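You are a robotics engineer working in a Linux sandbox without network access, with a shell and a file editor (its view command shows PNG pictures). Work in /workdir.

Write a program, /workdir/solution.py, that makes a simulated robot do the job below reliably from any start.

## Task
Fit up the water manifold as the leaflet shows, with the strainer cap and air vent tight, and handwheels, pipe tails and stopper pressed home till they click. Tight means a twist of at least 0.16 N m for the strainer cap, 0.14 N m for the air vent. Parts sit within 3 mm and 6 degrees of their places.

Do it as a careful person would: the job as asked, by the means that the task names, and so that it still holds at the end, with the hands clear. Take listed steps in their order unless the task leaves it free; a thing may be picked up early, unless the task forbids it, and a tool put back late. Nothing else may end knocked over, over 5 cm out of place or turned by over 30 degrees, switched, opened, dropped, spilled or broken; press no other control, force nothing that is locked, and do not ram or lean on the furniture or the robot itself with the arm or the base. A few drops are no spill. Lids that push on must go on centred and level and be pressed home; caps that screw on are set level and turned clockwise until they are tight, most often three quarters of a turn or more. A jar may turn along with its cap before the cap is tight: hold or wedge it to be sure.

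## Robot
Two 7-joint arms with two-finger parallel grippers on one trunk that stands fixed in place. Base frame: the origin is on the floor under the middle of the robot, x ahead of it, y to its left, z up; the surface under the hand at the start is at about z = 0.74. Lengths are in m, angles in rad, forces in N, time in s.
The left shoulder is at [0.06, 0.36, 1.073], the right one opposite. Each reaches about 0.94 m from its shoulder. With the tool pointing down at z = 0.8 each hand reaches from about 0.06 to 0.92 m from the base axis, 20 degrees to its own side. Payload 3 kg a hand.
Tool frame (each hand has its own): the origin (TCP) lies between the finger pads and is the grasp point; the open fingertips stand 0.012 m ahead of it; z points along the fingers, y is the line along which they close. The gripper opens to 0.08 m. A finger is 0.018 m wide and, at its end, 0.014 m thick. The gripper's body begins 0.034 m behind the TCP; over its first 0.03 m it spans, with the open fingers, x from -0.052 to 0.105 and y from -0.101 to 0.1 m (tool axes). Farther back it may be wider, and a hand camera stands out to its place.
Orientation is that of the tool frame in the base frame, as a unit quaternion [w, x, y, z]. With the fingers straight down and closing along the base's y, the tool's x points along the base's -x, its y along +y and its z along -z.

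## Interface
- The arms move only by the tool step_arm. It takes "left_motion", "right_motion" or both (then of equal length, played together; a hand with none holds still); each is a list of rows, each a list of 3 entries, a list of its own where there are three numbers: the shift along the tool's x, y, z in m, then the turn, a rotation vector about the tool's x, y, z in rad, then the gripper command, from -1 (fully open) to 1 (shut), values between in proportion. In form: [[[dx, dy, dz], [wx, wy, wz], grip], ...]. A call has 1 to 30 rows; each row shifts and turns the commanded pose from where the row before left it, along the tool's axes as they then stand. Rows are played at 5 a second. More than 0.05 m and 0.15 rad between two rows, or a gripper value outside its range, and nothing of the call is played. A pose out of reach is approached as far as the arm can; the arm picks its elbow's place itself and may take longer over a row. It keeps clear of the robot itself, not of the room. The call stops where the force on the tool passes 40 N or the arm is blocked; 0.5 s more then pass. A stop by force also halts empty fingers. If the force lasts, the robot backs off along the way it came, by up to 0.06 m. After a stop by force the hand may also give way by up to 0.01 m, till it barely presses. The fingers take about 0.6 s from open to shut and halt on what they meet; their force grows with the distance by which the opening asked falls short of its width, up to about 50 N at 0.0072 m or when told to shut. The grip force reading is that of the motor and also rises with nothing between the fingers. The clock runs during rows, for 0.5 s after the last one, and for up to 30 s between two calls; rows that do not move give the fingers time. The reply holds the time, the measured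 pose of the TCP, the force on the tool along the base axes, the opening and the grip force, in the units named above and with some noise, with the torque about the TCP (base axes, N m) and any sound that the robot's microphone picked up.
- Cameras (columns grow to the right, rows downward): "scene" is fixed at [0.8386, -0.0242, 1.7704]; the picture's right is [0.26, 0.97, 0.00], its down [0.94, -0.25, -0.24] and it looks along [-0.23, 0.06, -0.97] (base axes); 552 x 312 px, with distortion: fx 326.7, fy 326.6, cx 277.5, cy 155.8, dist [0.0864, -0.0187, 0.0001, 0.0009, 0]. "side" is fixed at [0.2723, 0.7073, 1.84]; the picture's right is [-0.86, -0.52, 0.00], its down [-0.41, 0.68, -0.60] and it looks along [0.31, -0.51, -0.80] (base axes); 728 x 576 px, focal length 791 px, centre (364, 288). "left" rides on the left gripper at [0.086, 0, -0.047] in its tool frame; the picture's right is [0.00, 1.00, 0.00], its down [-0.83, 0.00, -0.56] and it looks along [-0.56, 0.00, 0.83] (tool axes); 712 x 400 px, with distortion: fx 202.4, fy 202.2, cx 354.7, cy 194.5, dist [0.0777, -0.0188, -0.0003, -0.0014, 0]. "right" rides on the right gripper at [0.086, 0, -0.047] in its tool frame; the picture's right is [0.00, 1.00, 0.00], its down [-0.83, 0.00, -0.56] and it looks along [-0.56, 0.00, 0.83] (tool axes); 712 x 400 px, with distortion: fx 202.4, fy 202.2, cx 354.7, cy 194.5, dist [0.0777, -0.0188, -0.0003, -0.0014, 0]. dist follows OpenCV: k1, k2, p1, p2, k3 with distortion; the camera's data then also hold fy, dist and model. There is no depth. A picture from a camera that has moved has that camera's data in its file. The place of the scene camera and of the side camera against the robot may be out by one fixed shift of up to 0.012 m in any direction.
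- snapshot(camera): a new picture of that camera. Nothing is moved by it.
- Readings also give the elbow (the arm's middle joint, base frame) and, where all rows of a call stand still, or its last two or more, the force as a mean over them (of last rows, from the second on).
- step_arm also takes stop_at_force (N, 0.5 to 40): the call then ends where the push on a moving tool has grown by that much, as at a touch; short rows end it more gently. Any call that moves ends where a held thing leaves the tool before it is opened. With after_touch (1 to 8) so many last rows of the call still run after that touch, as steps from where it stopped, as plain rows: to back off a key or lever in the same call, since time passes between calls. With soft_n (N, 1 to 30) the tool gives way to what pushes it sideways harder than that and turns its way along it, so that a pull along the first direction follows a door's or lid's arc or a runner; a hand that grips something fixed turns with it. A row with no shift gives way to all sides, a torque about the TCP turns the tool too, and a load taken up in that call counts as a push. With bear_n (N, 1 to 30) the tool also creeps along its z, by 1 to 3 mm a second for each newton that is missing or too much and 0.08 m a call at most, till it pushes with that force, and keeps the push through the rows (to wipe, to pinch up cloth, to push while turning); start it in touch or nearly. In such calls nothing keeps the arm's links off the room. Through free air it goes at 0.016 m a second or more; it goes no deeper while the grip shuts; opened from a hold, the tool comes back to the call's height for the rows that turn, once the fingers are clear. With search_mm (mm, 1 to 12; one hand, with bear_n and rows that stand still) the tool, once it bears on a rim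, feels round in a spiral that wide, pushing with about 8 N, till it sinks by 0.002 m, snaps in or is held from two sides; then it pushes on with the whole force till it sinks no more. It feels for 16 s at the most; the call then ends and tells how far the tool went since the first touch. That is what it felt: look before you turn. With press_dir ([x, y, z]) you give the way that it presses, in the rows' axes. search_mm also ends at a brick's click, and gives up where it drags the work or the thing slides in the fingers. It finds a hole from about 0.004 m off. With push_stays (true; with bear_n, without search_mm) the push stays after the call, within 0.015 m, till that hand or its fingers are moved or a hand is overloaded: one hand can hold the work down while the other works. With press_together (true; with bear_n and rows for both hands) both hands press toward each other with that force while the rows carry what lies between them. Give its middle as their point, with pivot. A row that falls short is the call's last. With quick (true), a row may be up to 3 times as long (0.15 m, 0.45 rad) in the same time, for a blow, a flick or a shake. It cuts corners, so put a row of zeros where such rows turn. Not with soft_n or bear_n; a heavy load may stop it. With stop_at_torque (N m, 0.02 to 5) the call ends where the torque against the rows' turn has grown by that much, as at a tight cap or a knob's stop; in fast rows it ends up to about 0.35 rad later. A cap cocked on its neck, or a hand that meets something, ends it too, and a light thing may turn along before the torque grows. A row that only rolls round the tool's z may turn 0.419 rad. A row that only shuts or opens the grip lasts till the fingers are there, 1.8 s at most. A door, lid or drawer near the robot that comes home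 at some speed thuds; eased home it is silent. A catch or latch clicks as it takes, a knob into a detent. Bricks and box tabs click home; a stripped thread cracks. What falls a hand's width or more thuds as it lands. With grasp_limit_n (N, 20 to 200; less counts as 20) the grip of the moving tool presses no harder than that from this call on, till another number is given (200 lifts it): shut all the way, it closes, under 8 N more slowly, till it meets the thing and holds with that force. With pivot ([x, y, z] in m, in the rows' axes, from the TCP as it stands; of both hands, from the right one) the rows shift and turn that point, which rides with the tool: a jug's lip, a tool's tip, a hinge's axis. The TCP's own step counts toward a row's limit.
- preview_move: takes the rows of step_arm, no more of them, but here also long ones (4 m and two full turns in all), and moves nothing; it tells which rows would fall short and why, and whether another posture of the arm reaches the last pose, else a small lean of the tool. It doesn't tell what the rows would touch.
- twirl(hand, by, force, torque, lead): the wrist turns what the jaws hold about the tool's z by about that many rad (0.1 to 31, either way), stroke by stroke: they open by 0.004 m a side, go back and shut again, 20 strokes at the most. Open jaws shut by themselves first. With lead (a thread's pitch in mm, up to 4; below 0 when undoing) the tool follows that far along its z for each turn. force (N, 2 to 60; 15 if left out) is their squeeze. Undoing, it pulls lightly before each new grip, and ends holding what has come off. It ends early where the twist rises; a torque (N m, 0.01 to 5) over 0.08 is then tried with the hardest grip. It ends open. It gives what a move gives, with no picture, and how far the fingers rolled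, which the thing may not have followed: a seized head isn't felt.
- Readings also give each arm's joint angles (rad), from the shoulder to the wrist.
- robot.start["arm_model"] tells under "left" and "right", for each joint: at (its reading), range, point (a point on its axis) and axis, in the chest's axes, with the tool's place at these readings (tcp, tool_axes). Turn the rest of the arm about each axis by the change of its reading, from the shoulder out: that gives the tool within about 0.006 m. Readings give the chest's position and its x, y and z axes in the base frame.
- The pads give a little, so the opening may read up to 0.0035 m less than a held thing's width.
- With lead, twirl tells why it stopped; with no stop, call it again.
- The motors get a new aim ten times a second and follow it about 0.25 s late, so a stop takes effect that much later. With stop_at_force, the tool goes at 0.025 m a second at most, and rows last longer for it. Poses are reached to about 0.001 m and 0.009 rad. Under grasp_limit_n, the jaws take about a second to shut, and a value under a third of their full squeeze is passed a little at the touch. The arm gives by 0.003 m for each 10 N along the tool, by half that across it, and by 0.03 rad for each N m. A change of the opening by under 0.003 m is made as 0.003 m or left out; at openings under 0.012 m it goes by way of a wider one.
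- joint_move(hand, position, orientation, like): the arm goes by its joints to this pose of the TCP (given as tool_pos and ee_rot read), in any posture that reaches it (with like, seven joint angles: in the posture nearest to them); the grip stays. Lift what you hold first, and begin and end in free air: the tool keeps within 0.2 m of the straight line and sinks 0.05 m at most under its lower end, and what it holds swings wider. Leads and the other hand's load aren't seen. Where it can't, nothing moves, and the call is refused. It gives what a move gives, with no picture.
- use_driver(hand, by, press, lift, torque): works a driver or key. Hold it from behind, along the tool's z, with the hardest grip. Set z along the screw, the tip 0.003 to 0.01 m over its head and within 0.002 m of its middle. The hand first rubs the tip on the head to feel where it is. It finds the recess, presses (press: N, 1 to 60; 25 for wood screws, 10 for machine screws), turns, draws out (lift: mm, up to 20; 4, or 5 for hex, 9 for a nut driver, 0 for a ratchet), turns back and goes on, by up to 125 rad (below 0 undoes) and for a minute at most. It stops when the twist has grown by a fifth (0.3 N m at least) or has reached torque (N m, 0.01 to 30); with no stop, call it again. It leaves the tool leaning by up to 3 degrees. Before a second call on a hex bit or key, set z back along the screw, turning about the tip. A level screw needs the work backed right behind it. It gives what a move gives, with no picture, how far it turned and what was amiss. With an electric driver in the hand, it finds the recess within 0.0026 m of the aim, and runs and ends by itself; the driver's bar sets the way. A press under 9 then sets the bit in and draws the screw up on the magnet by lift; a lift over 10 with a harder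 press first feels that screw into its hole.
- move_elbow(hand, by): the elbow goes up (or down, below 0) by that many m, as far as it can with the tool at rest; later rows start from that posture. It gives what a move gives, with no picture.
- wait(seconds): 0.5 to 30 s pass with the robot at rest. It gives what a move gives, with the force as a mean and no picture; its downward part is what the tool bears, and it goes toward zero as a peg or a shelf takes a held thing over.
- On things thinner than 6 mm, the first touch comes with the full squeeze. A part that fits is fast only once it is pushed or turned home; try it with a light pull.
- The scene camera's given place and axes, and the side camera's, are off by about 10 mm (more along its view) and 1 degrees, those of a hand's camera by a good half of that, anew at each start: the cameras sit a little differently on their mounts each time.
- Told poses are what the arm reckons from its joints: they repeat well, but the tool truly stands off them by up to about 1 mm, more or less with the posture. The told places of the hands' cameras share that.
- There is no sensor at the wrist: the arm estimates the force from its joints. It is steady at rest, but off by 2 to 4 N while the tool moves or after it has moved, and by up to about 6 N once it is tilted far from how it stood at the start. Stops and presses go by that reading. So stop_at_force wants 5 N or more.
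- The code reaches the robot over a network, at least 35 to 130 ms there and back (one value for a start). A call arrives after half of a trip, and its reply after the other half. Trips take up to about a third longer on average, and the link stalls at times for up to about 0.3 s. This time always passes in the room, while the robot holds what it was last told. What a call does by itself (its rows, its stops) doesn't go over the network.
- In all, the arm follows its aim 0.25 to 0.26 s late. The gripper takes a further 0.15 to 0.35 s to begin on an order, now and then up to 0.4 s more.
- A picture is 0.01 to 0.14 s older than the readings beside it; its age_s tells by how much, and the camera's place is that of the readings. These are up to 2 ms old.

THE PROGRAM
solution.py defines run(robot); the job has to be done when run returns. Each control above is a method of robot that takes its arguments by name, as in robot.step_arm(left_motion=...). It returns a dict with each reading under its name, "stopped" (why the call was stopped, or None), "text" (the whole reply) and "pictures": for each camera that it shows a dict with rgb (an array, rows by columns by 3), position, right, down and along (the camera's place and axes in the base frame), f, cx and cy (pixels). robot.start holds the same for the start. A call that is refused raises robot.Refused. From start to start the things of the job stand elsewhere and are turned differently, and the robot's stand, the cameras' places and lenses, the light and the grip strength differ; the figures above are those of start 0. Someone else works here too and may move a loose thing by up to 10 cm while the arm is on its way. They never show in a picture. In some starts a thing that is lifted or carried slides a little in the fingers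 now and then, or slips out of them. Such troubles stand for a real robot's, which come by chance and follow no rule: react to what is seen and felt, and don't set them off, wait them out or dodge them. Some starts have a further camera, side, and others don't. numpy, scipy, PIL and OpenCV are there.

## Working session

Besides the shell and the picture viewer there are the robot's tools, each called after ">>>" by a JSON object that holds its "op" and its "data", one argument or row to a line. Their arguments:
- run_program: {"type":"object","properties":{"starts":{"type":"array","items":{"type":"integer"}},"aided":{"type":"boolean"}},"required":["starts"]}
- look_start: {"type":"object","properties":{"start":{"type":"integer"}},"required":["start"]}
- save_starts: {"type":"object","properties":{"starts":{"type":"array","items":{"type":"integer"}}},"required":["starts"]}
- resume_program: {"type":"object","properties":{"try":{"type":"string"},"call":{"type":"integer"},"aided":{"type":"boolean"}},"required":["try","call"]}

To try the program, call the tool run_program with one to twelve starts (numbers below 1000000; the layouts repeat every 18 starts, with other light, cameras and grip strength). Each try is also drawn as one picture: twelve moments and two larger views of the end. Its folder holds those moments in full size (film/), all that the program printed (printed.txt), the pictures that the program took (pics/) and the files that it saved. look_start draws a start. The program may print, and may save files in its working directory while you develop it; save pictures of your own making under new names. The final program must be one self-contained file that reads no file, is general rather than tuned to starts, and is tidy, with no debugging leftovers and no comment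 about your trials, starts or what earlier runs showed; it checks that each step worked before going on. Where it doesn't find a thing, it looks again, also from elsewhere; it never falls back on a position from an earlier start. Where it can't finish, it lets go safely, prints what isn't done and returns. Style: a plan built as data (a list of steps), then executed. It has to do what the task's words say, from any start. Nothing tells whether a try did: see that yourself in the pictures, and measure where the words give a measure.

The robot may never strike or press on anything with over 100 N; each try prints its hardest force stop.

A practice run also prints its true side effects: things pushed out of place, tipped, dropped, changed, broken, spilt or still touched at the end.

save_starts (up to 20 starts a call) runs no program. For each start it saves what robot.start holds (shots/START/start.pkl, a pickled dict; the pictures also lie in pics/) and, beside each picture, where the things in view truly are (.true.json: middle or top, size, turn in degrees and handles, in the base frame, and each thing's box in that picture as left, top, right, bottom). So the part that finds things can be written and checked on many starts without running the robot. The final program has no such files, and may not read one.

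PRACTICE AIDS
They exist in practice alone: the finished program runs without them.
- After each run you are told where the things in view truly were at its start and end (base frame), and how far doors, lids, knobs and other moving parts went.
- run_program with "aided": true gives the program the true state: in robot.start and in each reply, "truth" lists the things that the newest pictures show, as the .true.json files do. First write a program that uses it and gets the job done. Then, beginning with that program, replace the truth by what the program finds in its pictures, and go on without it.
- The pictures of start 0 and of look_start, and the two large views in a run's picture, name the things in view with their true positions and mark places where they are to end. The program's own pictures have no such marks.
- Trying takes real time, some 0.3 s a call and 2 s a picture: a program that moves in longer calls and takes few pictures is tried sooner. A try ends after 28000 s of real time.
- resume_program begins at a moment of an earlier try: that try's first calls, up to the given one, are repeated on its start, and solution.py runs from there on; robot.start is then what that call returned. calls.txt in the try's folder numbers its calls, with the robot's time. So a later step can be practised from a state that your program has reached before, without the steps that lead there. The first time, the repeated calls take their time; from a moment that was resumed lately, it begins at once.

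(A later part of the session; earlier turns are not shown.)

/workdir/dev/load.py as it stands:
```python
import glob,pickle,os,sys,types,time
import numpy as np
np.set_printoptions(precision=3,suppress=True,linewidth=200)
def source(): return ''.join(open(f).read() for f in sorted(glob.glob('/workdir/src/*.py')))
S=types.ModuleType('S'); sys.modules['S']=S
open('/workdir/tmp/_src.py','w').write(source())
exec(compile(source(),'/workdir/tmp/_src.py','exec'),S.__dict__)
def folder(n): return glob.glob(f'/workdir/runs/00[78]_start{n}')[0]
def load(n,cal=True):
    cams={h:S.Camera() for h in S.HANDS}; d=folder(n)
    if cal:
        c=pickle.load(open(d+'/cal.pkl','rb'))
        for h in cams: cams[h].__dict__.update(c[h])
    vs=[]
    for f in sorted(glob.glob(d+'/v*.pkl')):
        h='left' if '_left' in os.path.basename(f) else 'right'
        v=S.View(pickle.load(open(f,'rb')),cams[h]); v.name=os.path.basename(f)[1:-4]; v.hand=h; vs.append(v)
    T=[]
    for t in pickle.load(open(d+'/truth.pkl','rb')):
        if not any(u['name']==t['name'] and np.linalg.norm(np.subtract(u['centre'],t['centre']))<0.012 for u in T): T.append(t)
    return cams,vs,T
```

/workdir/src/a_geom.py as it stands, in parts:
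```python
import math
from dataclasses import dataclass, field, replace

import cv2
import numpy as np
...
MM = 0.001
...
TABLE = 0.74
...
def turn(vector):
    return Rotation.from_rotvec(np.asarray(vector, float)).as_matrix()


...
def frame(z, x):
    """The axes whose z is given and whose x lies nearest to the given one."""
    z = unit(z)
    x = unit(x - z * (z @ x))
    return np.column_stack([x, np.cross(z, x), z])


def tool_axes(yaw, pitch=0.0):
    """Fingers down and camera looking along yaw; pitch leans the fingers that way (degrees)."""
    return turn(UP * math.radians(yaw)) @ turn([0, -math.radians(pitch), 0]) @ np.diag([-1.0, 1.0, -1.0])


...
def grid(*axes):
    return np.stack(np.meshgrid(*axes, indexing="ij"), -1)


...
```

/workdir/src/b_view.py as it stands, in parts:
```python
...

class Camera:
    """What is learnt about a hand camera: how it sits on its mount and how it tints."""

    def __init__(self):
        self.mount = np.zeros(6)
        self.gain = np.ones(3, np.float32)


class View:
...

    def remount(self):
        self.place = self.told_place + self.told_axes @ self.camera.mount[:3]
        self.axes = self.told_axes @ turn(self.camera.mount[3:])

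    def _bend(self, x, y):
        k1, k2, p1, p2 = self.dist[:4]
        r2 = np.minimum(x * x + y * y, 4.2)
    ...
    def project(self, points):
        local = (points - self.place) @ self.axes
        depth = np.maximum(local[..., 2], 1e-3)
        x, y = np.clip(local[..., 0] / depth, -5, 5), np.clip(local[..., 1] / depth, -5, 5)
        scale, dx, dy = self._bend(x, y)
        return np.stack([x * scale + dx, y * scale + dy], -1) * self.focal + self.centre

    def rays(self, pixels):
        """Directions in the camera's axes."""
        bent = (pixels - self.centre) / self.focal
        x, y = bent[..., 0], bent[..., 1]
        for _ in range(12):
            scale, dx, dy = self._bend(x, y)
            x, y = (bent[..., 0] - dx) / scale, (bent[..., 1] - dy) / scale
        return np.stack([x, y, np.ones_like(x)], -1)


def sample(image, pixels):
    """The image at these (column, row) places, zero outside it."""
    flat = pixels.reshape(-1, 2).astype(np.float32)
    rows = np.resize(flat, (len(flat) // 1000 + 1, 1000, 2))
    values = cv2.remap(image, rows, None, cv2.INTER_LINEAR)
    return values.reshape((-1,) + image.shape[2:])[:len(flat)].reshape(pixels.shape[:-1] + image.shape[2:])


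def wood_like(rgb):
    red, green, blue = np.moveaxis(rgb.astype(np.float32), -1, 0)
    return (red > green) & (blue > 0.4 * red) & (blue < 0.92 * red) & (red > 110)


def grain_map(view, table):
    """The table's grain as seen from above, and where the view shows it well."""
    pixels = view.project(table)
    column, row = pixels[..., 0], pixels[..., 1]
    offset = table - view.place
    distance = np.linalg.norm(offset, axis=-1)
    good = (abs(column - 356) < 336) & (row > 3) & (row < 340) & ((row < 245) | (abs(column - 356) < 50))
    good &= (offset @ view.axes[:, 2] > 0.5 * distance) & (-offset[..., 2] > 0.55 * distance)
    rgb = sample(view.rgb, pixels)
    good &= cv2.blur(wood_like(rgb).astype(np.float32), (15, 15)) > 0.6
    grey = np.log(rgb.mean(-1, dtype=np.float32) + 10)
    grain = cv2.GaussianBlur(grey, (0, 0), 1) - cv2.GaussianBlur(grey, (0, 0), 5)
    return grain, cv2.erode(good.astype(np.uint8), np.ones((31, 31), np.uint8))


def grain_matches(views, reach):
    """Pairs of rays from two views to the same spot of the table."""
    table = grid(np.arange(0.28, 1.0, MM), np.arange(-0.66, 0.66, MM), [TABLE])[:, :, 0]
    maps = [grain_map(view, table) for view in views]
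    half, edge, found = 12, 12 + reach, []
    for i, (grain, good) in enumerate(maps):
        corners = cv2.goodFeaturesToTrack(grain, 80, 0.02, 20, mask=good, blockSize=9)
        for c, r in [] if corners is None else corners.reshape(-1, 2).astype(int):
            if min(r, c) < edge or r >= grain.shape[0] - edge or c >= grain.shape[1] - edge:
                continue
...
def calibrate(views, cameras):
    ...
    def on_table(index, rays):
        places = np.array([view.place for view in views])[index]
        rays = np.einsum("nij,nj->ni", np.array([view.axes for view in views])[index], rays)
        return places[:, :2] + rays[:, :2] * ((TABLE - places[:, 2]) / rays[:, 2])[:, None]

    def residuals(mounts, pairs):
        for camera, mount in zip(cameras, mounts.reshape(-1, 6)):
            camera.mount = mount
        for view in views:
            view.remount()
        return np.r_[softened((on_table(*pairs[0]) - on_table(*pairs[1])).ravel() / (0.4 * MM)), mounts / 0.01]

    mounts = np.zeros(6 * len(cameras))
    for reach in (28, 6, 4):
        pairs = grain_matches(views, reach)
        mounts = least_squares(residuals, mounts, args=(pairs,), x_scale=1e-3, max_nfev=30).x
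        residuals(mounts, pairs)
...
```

>>> {"op": "run_program", "data": {
  "starts": [6],
  "aided": true
}}

```text
start 6: the program ran to its end; ended at 38 s after 41 calls; force stops 0; side effects: none; picture: runs/009_start6/film.png
truly, at the start (base frame, m): water manifold middle [0.623, -0.066, 0.776], turned -90.0 degrees; strainer middle [0.664, 0.319, 0.776], turned -31.0 degrees; strainer cap middle [0.763, 0.245, 0.763], turned -144.0 degrees; air vent middle [0.824, 0.19, 0.762], turned 98.0 degrees; handwheel middle [0.822, 0.439, 0.753], turned -42.0 degrees; pipe tail middle [0.681, -0.479, 0.798], turned -82.0 degrees; handwheel middle [0.753, 0.319, 0.761], turned -125.0 degrees; pipe tail middle [0.582, -0.363, 0.798], turned -82.0 degrees; handwheel middle [0.567, 0.235, 0.753], turned 2.0 degrees; pipe tail middle [0.662, -0.351, 0.798], turned -82.0 degrees; handwheel middle [0.656, 0.274, 0.761], turned -103.0 degrees; blanking stopper middle [0.722, -0.411, 0.759], turned -169.0 degrees; valve parts board middle [0.714, 0.265, 0.744], turned -93.0 degrees; pipe board middle [0.67, -0.41, 0.752], turned -82.0 degrees
truly, at the end (base frame, m): water manifold middle [0.623, -0.066, 0.776], turned -90.0 degrees; strainer middle [0.664, 0.319, 0.776], turned -31.0 degrees; strainer cap middle [0.763, 0.245, 0.763], turned -144.0 degrees; air vent middle [0.824, 0.19, 0.762], turned 98.0 degrees; handwheel middle [0.822, 0.439, 0.753], turned -42.0 degrees; pipe tail middle [0.681, -0.479, 0.798], turned -82.0 degrees; handwheel middle [0.753, 0.319, 0.761], turned -125.0 degrees; pipe tail middle [0.582, -0.363, 0.798], turned -82.0 degrees; handwheel middle [0.567, 0.235, 0.753], turned 2.0 degrees; pipe tail middle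 [0.662, -0.351, 0.798], turned -82.0 degrees; handwheel middle [0.656, 0.274, 0.761], turned -103.0 degrees; blanking stopper middle [0.722, -0.411, 0.759], turned -169.0 degrees; valve parts board middle [0.714, 0.265, 0.744], turned -93.0 degrees; pipe board middle [0.67, -0.41, 0.752], turned -82.0 degrees
3, -0.5] []
a tool [701.3 100.5 900. ] cam in tool [ 85.38  -1.   -47.7 ] [ 0.11 -0.06  0.08] camtool [702.59 100.01 900.8 ]
b tool [701.3 100.4 900.5] cam in tool [ 85.22  -0.85 -47.3 ] [-0.03 -0.01  0.01] camtool [702.45 100.26 900.81]
c tool [701.3 100.4 900.5] cam in tool [ 85.22  -0.85 -47.3 ] [-0.03 -0.    0.02] camtool [702.45 100.26 900.8 ]
left go [0.5 0.2 0.9] err [-0.3  0.  -0.2] [-0.32 -0.06  0.21] t 14.5 F [0.6, -0.5, -2.0] []
a tool [499.7 200.  899.8] cam in tool [ 85.09   0.82 -47.48] [-0.02 -0.04 -0.1 ] camtool [500.95 199.45 900.35]
b tool [500.1 199.8 899.9] cam in tool [ 85.39   0.58 -47.48] [-0.08  0.05 -0.04] camtool [500.96 199.51 900.3 ]
c tool [500.1 199.9 899.9] cam in tool [ 85.3    0.55 -47.48] [-0.08  0.05 -0.04] camtool [500.95 199.51 900.3 ]
left go [0.6  0.3  0.95] err [-0.5 -0.1  0.2] [ 0.    0.11 -0.34] t 20.7 F [0.5, -1.3, -2.7] []
a tool [599.5 299.9 950.2] cam in tool [ 85.1    0.01 -47.13] [-0.06 -0.1   0.18] camtool [600.49 299.71 950.48]
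b tool [599.3 299.8 950.1] cam in tool [ 84.8   -0.31 -47.4 ] [ 0.03 -0.02 -0.03] camtool [600.52 299.52 950.54]
c tool [599.3 299.8 950.1] cam in tool [ 84.8   -0.31 -47.4 ] [ 0.03 -0.02 -0.03] camtool [600.52 299.52 950.54]
[0.3, 0, 0] [ 1.  -0.1  0.1]
[0.3, 0, 0] [0. 0. 0.]
[0.3, 0, 0] [0. 0. 0.]
[0, 0.3, 0] [0. 0. 0.]
[0, 0.3, 0] [-0.2  1.  -0.1]
[0, 0.3, 0] [ 0.  -0.1  0.1]
[0, -0.5, 0] [0. 0. 0.]
[-0.5, 0, 0] [0. 0. 0.]
[0, 0, -5] [-0.2  0.  -5.3]
[0, 0, -5] [ 0.4  0.1 -4.8]
[0.5, 0.5, -5] [-0.1 -0.1 -5.3]
[-0.5, -0.5, -5] [ 0.2 -0.2 -5.1]
[0, 0, 5] [0.  0.1 4.8]
[0, 0, -5] [-0.2 -0.1 -4.7]
[0, 0, -5] [-0.3 -0.3 -4.7]
d tool [599.9 300.1 925.1] cam in tool [ 84.9   0.1 -47.1] [-0.09 -0.   -0.03] camtool [601.   300.31 925.2 ]
time: 37.2
left_tool_pos: [0.5999, 0.3001, 0.9251]
left_ee_rot: [0.0, 0.0, 1.0, 0.0]
left_contact_force: [1.9, 0.1, -1.2]
left_moment: [0.11, 0.23, 0.11]
left_opening: 0.08
left_finger_force: 0.1
left_joint angles: [-0.012, 0.192, 0.124, 2.234, -0.037, 0.716, 0.136]
left_elbow: [0.2009, 0.3522, 1.3682]
right_tool_pos: [0.6203, -0.3218, 1.1035]
right_ee_rot: [0.0, 0.0, 1.0, 0.0]
right_contact_force: [-0.2, -1.0, 0.8]
right_moment: [-0.05, 0.06, -0.03]
right_opening: 0.08
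right_finger_force: 0.0
right_joint angles: [0.072, 0.019, -0.003, 1.96, 0.0, 1.162, 0.068]
right_elbow: [0.1479, -0.354, 1.3869]
left joints allow a turn about the tool's z of: [3.84, -1.92]
chest position: [0.0, -0.0, 1.073]
chest axes: [[1.0, 0.0, 0.0], [0.0, 1.0, 0.0], [0.0, 0.0, 1.0]]
```

```bash
cd /workdir; cat runs/009_start6/printed.txt | cut -c1-200
```

```text
start tool [ 565.9  286.2 1055.7] cam in tool [ 85.     0.13 -47.23] [-0.09 -0.06 -0.1 ] camtool [ 566.95  286.55 1056.02]
left go [0.6  0.3  0.95] err [0.2 0.4 0.3] [0.   0.11 0.11] t 1.4 F [-0.4, -0.7, -0.9] []
a tool [600.2 300.4 950.3] cam in tool [ 84.59   0.33 -46.73] [-0.05 -0.02 -0.05] camtool [601.63 300.84 950.06]
b tool [600.  300.7 950. ] cam in tool [ 84.59   0.03 -47.03] [-0.06 -0.08 -0.06] camtool [601.48 300.86 950.14]
c tool [600.  300.7 950. ] cam in tool [ 84.59   0.03 -47.03] [-0.06 -0.08 -0.06] camtool [601.48 300.86 950.14]
left go [0.7 0.1 0.9] err [1.3 0.5 0. ] [-0.15  0.07 -0.35] t 7.2 F [0.8, -0.3, -0.5] []
a tool [701.3 100.5 900. ] cam in tool [ 85.38  -1.   -47.7 ] [ 0.11 -0.06  0.08] camtool [702.59 100.01 900.8 ]
b tool [701.3 100.4 900.5] cam in tool [ 85.22  -0.85 -47.3 ] [-0.03 -0.01  0.01] camtool [702.45 100.26 900.81]
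c tool [701.3 100.4 900.5] cam in tool [ 85.22  -0.85 -47.3 ] [-0.03 -0.    0.02] camtool [702.45 100.26 900.8 ]
left go [0.5 0.2 0.9] err [-0.3  0.  -0.2] [-0.32 -0.06  0.21] t 14.5 F [0.6, -0.5, -2.0] []
a tool [499.7 200.  899.8] cam in tool [ 85.09   0.82 -47.48] [-0.02 -0.04 -0.1 ] camtool [500.95 199.45 900.35]
b tool [500.1 199.8 899.9] cam in tool [ 85.39   0.58 -47.48] [-0.08  0.05 -0.04] camtool [500.96 199.51 900.3 ]
c tool [500.1 199.9 899.9] cam in tool [ 85.3    0.55 -47.48] [-0.08  0.05 -0.04] camtool [500.95 199.51 900.3 ]
left go [0.6  0.3  0.95] err [-0.5 -0.1  0.2] [ 0.    0.11 -0.34] t 20.7 F [0.5, -1.3, -2.7] []
a tool [599.5 299.9 950.2] cam in tool [ 85.1    0.01 -47.13] [-0.06 -0.1   0.18] camtool [600.49 299.71 950.48]
b tool [599.3 299.8 950.1] cam in tool [ 84.8   -0.31 -47.4 ] [ 0.03 -0.02 -0.03] camtool [600.52 299.52 950.54]
c tool [599.3 299.8 950.1] cam in tool [ 84.8   -0.31 -47.4 ] [ 0.03 -0.02 -0.03] camtool [600.52 299.52 950.54]
[0.3, 0, 0] [ 1.  -0.1  0.1]
[0.3, 0, 0] [0. 0. 0.]
[0.3, 0, 0] [0. 0. 0.]
[0, 0.3, 0] [0. 0. 0.]
[0, 0.3, 0] [-0.2  1.  -0.1]
[0, 0.3, 0] [ 0.  -0.1  0.1]
[0, -0.5, 0] [0. 0. 0.]
[-0.5, 0, 0] [0. 0. 0.]
[0, 0, -5] [-0.2  0.  -5.3]
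[0, 0, -5] [ 0.4  0.1 -4.8]
[0.5, 0.5, -5] [-0.1 -0.1 -5.3]
[-0.5, -0.5, -5] [ 0.2 -0.2 -5.1]
[0, 0, 5] [0.  0.1 4.8]
[0, 0, -5] [-0.2 -0.1 -4.7]
[0, 0, -5] [-0.3 -0.3 -4.7]
d tool [599.9 300.1 925.1] cam in tool [ 84.9   0.1 -47.1] [-0.09 -0.   -0.03] camtool [601.   300.31 925.2 ]
time: 37.2
left_tool_pos: [0.5999, 0.3001, 0.9251]
left_ee_rot: [0.0, 0.0, 1.0, 0.0]
left_contact_force: [1.9, 0.1, -1.2]
left_moment: [0.11, 0.23, 0.11]
left_opening: 0.08
left_finger_force: 0.1
left_joint angles: [-0.012, 0.192, 0.124, 2.234, -0.037, 0.716, 0.136]
left_elbow: [0.2009, 0.3522, 1.3682]
right_tool_pos: [0.6203, -0.3218, 1.1035]
right_ee_rot: [0.0, 0.0, 1.0, 0.0]
right_contact_force: [-0.2, -1.0, 0.8]
right_moment: [-0.05, 0.06, -0.03]
right_opening: 0.08
right_finger_force: 0.0
right_joint angles: [0.072, 0.019, -0.003, 1.96, 0.0, 1.162, 0.068]
right_elbow: [0.1479, -0.354, 1.3869]
left joints allow a turn about the tool's z of: [3.84, -1.92]
chest position: [0.0, -0.0, 1.073]
chest axes: [[1.0, 0.0, 0.0], [0.0, 1.0, 0.0], [0.0, 0.0, 1.0]]
```

```bash
cd /workdir && python - <<'E'
s=open('src/b_view.py').read()
a=s.index('class Camera:'); b=s.index('    def remount(self):')
s=s[:a]+'''# Each colour is a few clusters: share, then middle and spread of
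# (log red/green, log blue/green, log green) once the table's wood looks like WOOD.
WOOD = np.array([210.0, 180.0, 160.0], np.float32)
COLOURS = {
    "wood": [(0.45, 0.18, -0.16, 5.18, 0.025, 0.035, 0.13), (0.5, 0.14, -0.10, 5.24, 0.02, 0.03, 0.12),
             (0.1, 0.18, -0.17, 4.75, 0.04, 0.05, 0.25)],
    "board": [(0.1, -0.19, -0.10, 4.55, 0.04, 0.035, 0.25), (0.9, -0.17, -0.08, 4.99, 0.035, 0.035, 0.17)],
    "white": [(0.2, 0.04, 0.0, 4.95, 0.035, 0.05, 0.16), (0.8, 0.04, 0.03, 5.38, 0.025, 0.035, 0.15)],
    "grey": [(0.1, -0.17, -0.11, 4.09, 0.05, 0.04, 0.18), (0.45, -0.11, -0.07, 4.37, 0.05, 0.035, 0.17)],
    "black": [(0.3, -0.12, -0.06, 3.5, 0.07, 0.07, 0.26), (0.15, 0.01, 0.0, 3.7, 0.06, 0.05, 0.3),
              (0.55, 0.05, 0.04, 4.21, 0.04, 0.04, 0.24)],
    "brass": [(0.2, 0.0, -0.61, 4.37, 0.06, 0.10, 0.2), (0.08, 0.34, -0.79, 4.41, 0.05, 0.13, 0.21),
              (0.2, 0.27, -0.57, 4.74, 0.04, 0.07, 0.2), (0.38, 0.22, -0.48, 5.08, 0.04, 0.05, 0.21),
              (0.14, 0.09, -0.29, 5.46, 0.04, 0.12, 0.12)],
    "bore": [(0.3, 0.45, -0.8, 3.4, 0.12, 0.3, 0.3)],
    "blue": [(0.6, -0.48, 0.56, 4.29, 0.12, 0.08, 0.35), (0.4, -0.26, 0.44, 4.4, 0.09, 0.08, 0.4)],
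    "green": [(0.5, -0.76, -0.60, 4.5, 0.11, 0.07, 0.35), (0.5, -0.57, -0.46, 4.85, 0.10, 0.07, 0.3)],
    "yellow": [(0.6, 0.29, -1.39, 4.8, 0.05, 0.18, 0.28), (0.3, 0.26, -1.04, 4.96, 0.04, 0.12, 0.3),
               (0.1, 0.19, -0.78, 5.3, 0.05, 0.11, 0.18)],
    "red": [(0.6, 0.71, -0.54, 4.31, 0.12, 0.17, 0.46), (0.3, 0.8, -0.05, 3.9, 0.2, 0.1, 0.35)],
}
SHADE = {name: index for index, name in enumerate(COLOURS)}


class Camera:
    """What is learnt about a hand camera: how it sits on the hand and how it tints."""

    def __init__(self):
        self.told_place = np.array([0.086, 0.0, -0.047])
        self.told_axes = frame(np.array([-0.562, 0, 0.827]), np.array([0, 1.0, 0]))
        self.mount = np.zeros(6)
        self.tint = np.ones(3, np.float32)
        self.exposure = 1.0


class View:
    """One picture of a hand camera, with the pose and opening of that hand."""

    def __init__(self, picture, camera, opening):
        self.camera, self.opening = camera, opening
        self.rgb = np.asarray(picture["rgb"])
        self.focal = np.array([picture["f"], picture.get("fy", picture["f"])])
        self.centre = np.array([picture["cx"], picture["cy"]])
        self.dist = picture.get("dist", [0.0] * 5)
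        self.told_place = np.array(picture["position"], float)
        u, _, vt = np.linalg.svd(np.array([picture["right"], picture["down"], picture["along"]]).T)
        self.told_axes = u @ vt
        self.remount()

'''+s[b:]
s=s.replace('''        self.axes = self.told_axes @ turn(self.camera.mount[3:])
''','''        self.axes = self.told_axes @ turn(self.camera.mount[3:])
        self.tool_axes = self.told_axes @ self.camera.told_axes.T
        self.tool_place = self.told_place - self.tool_axes @ self.camera.told_place
''')
s=s.replace('''        return np.stack([x, y, np.ones_like(x)], -1)

''','''        return np.stack([x, y, np.ones_like(x)], -1)

    def wood(self):
        """The colours of those spots of the table that look like bare wood."""
        spots = grid(np.arange(0.45, 0.95, 0.005), np.arange(-0.5, 0.5, 0.005), [TABLE])
        seen = sample(self.rgb, self.project(spots.reshape(-1, 3)))
        return seen[wood_like(seen)].astype(np.float32)

    @cached_property
    def free(self):
        """1 where the picture shows the room and not the hand itself."""
        mask = np.zeros(self.rgb.shape[:2], np.uint8)
        mask[2:-2, 2:-2] = 1
        hidden = finger_boxes(self.opening) + [((-0.02, y, -0.05), (0.022, y + 0.03, -0.032)) for y in np.arange(-0.12, 0.1, 0.03)]
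        for low, high in hidden:
            corners = grid(*zip(np.subtract(low, 0.7 * MM), np.add(high, 0.7 * MM))).reshape(-1, 3)
            pixels = self.project(self.tool_place + corners @ self.tool_axes.T)
            cv2.fillConvexPoly(mask, cv2.convexHull(np.round(pixels).astype(np.int32)), 0)
        return mask

    @cached_property
    def shades(self):
        """For each pixel, how likely each colour is, from 0 to 255."""
        wood = self.wood()
        if len(wood) > 600:
            self.camera.exposure = float(np.median(wood[:, 1]) / WOOD[1])
        smooth = cv2.GaussianBlur(self.rgb, (0, 0), 0.6).astype(np.float32)
        red, green, blue = cv2.split(np.log(smooth / (self.camera.tint * self.camera.exposure) + 8))
        traits = (red - green, blue - green, green)
        likely = np.zeros((len(COLOURS),) + green.shape, np.float32)
        for name, clusters in COLOURS.items():
            for share, *numbers in clusters:
                apart = 1 + sum(((t - m) / s) ** 2 for t, m, s in zip(traits, numbers[:3], numbers[3:])) / 6
                likely[SHADE[name]] += share / math.prod(numbers[3:]) / (np.square(np.square(apart)) * np.sqrt(apart))
        return (255 * likely / (likely.sum(0) + 1e-3)).astype(np.uint8)

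    def cells(self, pixels):
        """Row and column indices of these pixels; those outside fall on the picture's masked border."""
        whole = (pixels + 0.5).astype(np.int32)
        return np.clip(whole[..., 1], 0, self.rgb.shape[0] - 1), np.clip(whole[..., 0], 0, self.rgb.shape[1] - 1)


def finger_boxes(opening):
    """The fingers as boxes (lowest and highest corner) in the tool's axes."""
    boxes = []
    for inner, outer, back, front in ((0, 0.0145, -0.008, 0.0125), (0.002, 0.021, -0.020, -0.008), (0.002, 0.027, -0.036, -0.020)):
        for side in (1, -1):
            low, high = sorted(side * (opening / 2 + y) for y in (inner, outer))
            boxes.append(((-0.010, low, back), (0.010, high, front)))
    return boxes

''',1)
s=s.replace('''        residuals(mounts, pairs)
    return pairs, np.median(abs(on_table(*pairs[0]) - on_table(*pairs[1])))
''','''        residuals(mounts, pairs)
    return pairs, np.median(abs(on_table(*pairs[0]) - on_table(*pairs[1])))


def balance(views, cameras):
    """Finds each camera's colour cast from the wood of the table."""
    for camera in cameras:
        wood = np.vstack([view.wood() for view in views if view.camera is camera])
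        wood = wood[wood.max(1) < 250]
        camera.tint = np.median(wood / wood[:, 1:2], 0) / (WOOD / WOOD[1])
''')
open('src/b_view.py','w').write(s)
s=open('src/a_geom.py').read().replace('from dataclasses import dataclass, field, replace\n','from dataclasses import dataclass, field, replace\nfrom functools import cached_property\n'); open('src/a_geom.py','w').write(s)
s=open('dev/load.py').read().replace("cams[h]); v.name","cams[h],0.08); v.name").replace("    T=[]\n","    if cal: S.balance([v for v in vs if 'sur' in v.name],cams.values())\n    T=[]\n"); open('dev/load.py','w').write(s)
E
cat >> dev/load.py <<'E'
import cv2
PAL=np.array([(120,170,220),(150,160,80),(255,255,255),(130,130,130),(0,0,0),(0,120,170),(90,0,90),(255,0,0),(0,220,0),(0,255,255),(0,0,255)],np.float32)
def classpic(v): return (np.einsum('chw,ck->hwk',v.shades/255.,PAL)*(0.6+0.4*v.free[...,None])+(1-v.free[...,None])*np.array([90,0,90])).astype(np.uint8)
def sheet(ims,cols,path='/workdir/tmp/a.png',scale=1):
    H=max(a.shape[0] for a in ims);W=max(a.shape[1] for a in ims)
    ims=[np.pad(a,((0,H-a.shape[0]),(0,W-a.shape[1]),(0,0))) for a in ims]
    while len(ims)%cols: ims.append(np.zeros_like(ims[0]))
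    a=np.vstack([np.hstack(ims[i:i+cols]) for i in range(0,len(ims),cols)])
    cv2.imwrite(path,a if scale==1 else cv2.resize(a,None,fx=scale,fy=scale,interpolation=cv2.INTER_AREA))
E
cd dev; python - <<'E'
from load import *
ims=[]
for n,k in((19,9),(20,9),(23,15),(25,15),(28,9),(33,1),(34,5),(30,17),(32,2),(27,5)):
    cams,vs,T=load(n); v=vs[k]; t=time.time(); v.shades; print(time.time()-t); ims+=[v.rgb[...,::-1],classpic(v)]
sheet(ims,4,scale=0.7)
E
```

```text
0.08201479911804199
0.052851200103759766
0.0544736385345459
0.049043893814086914
0.04868364334106445
0.046677350997924805
0.04866337776184082
0.04670357704162598
0.047179222106933594
0.04634356498718262
```

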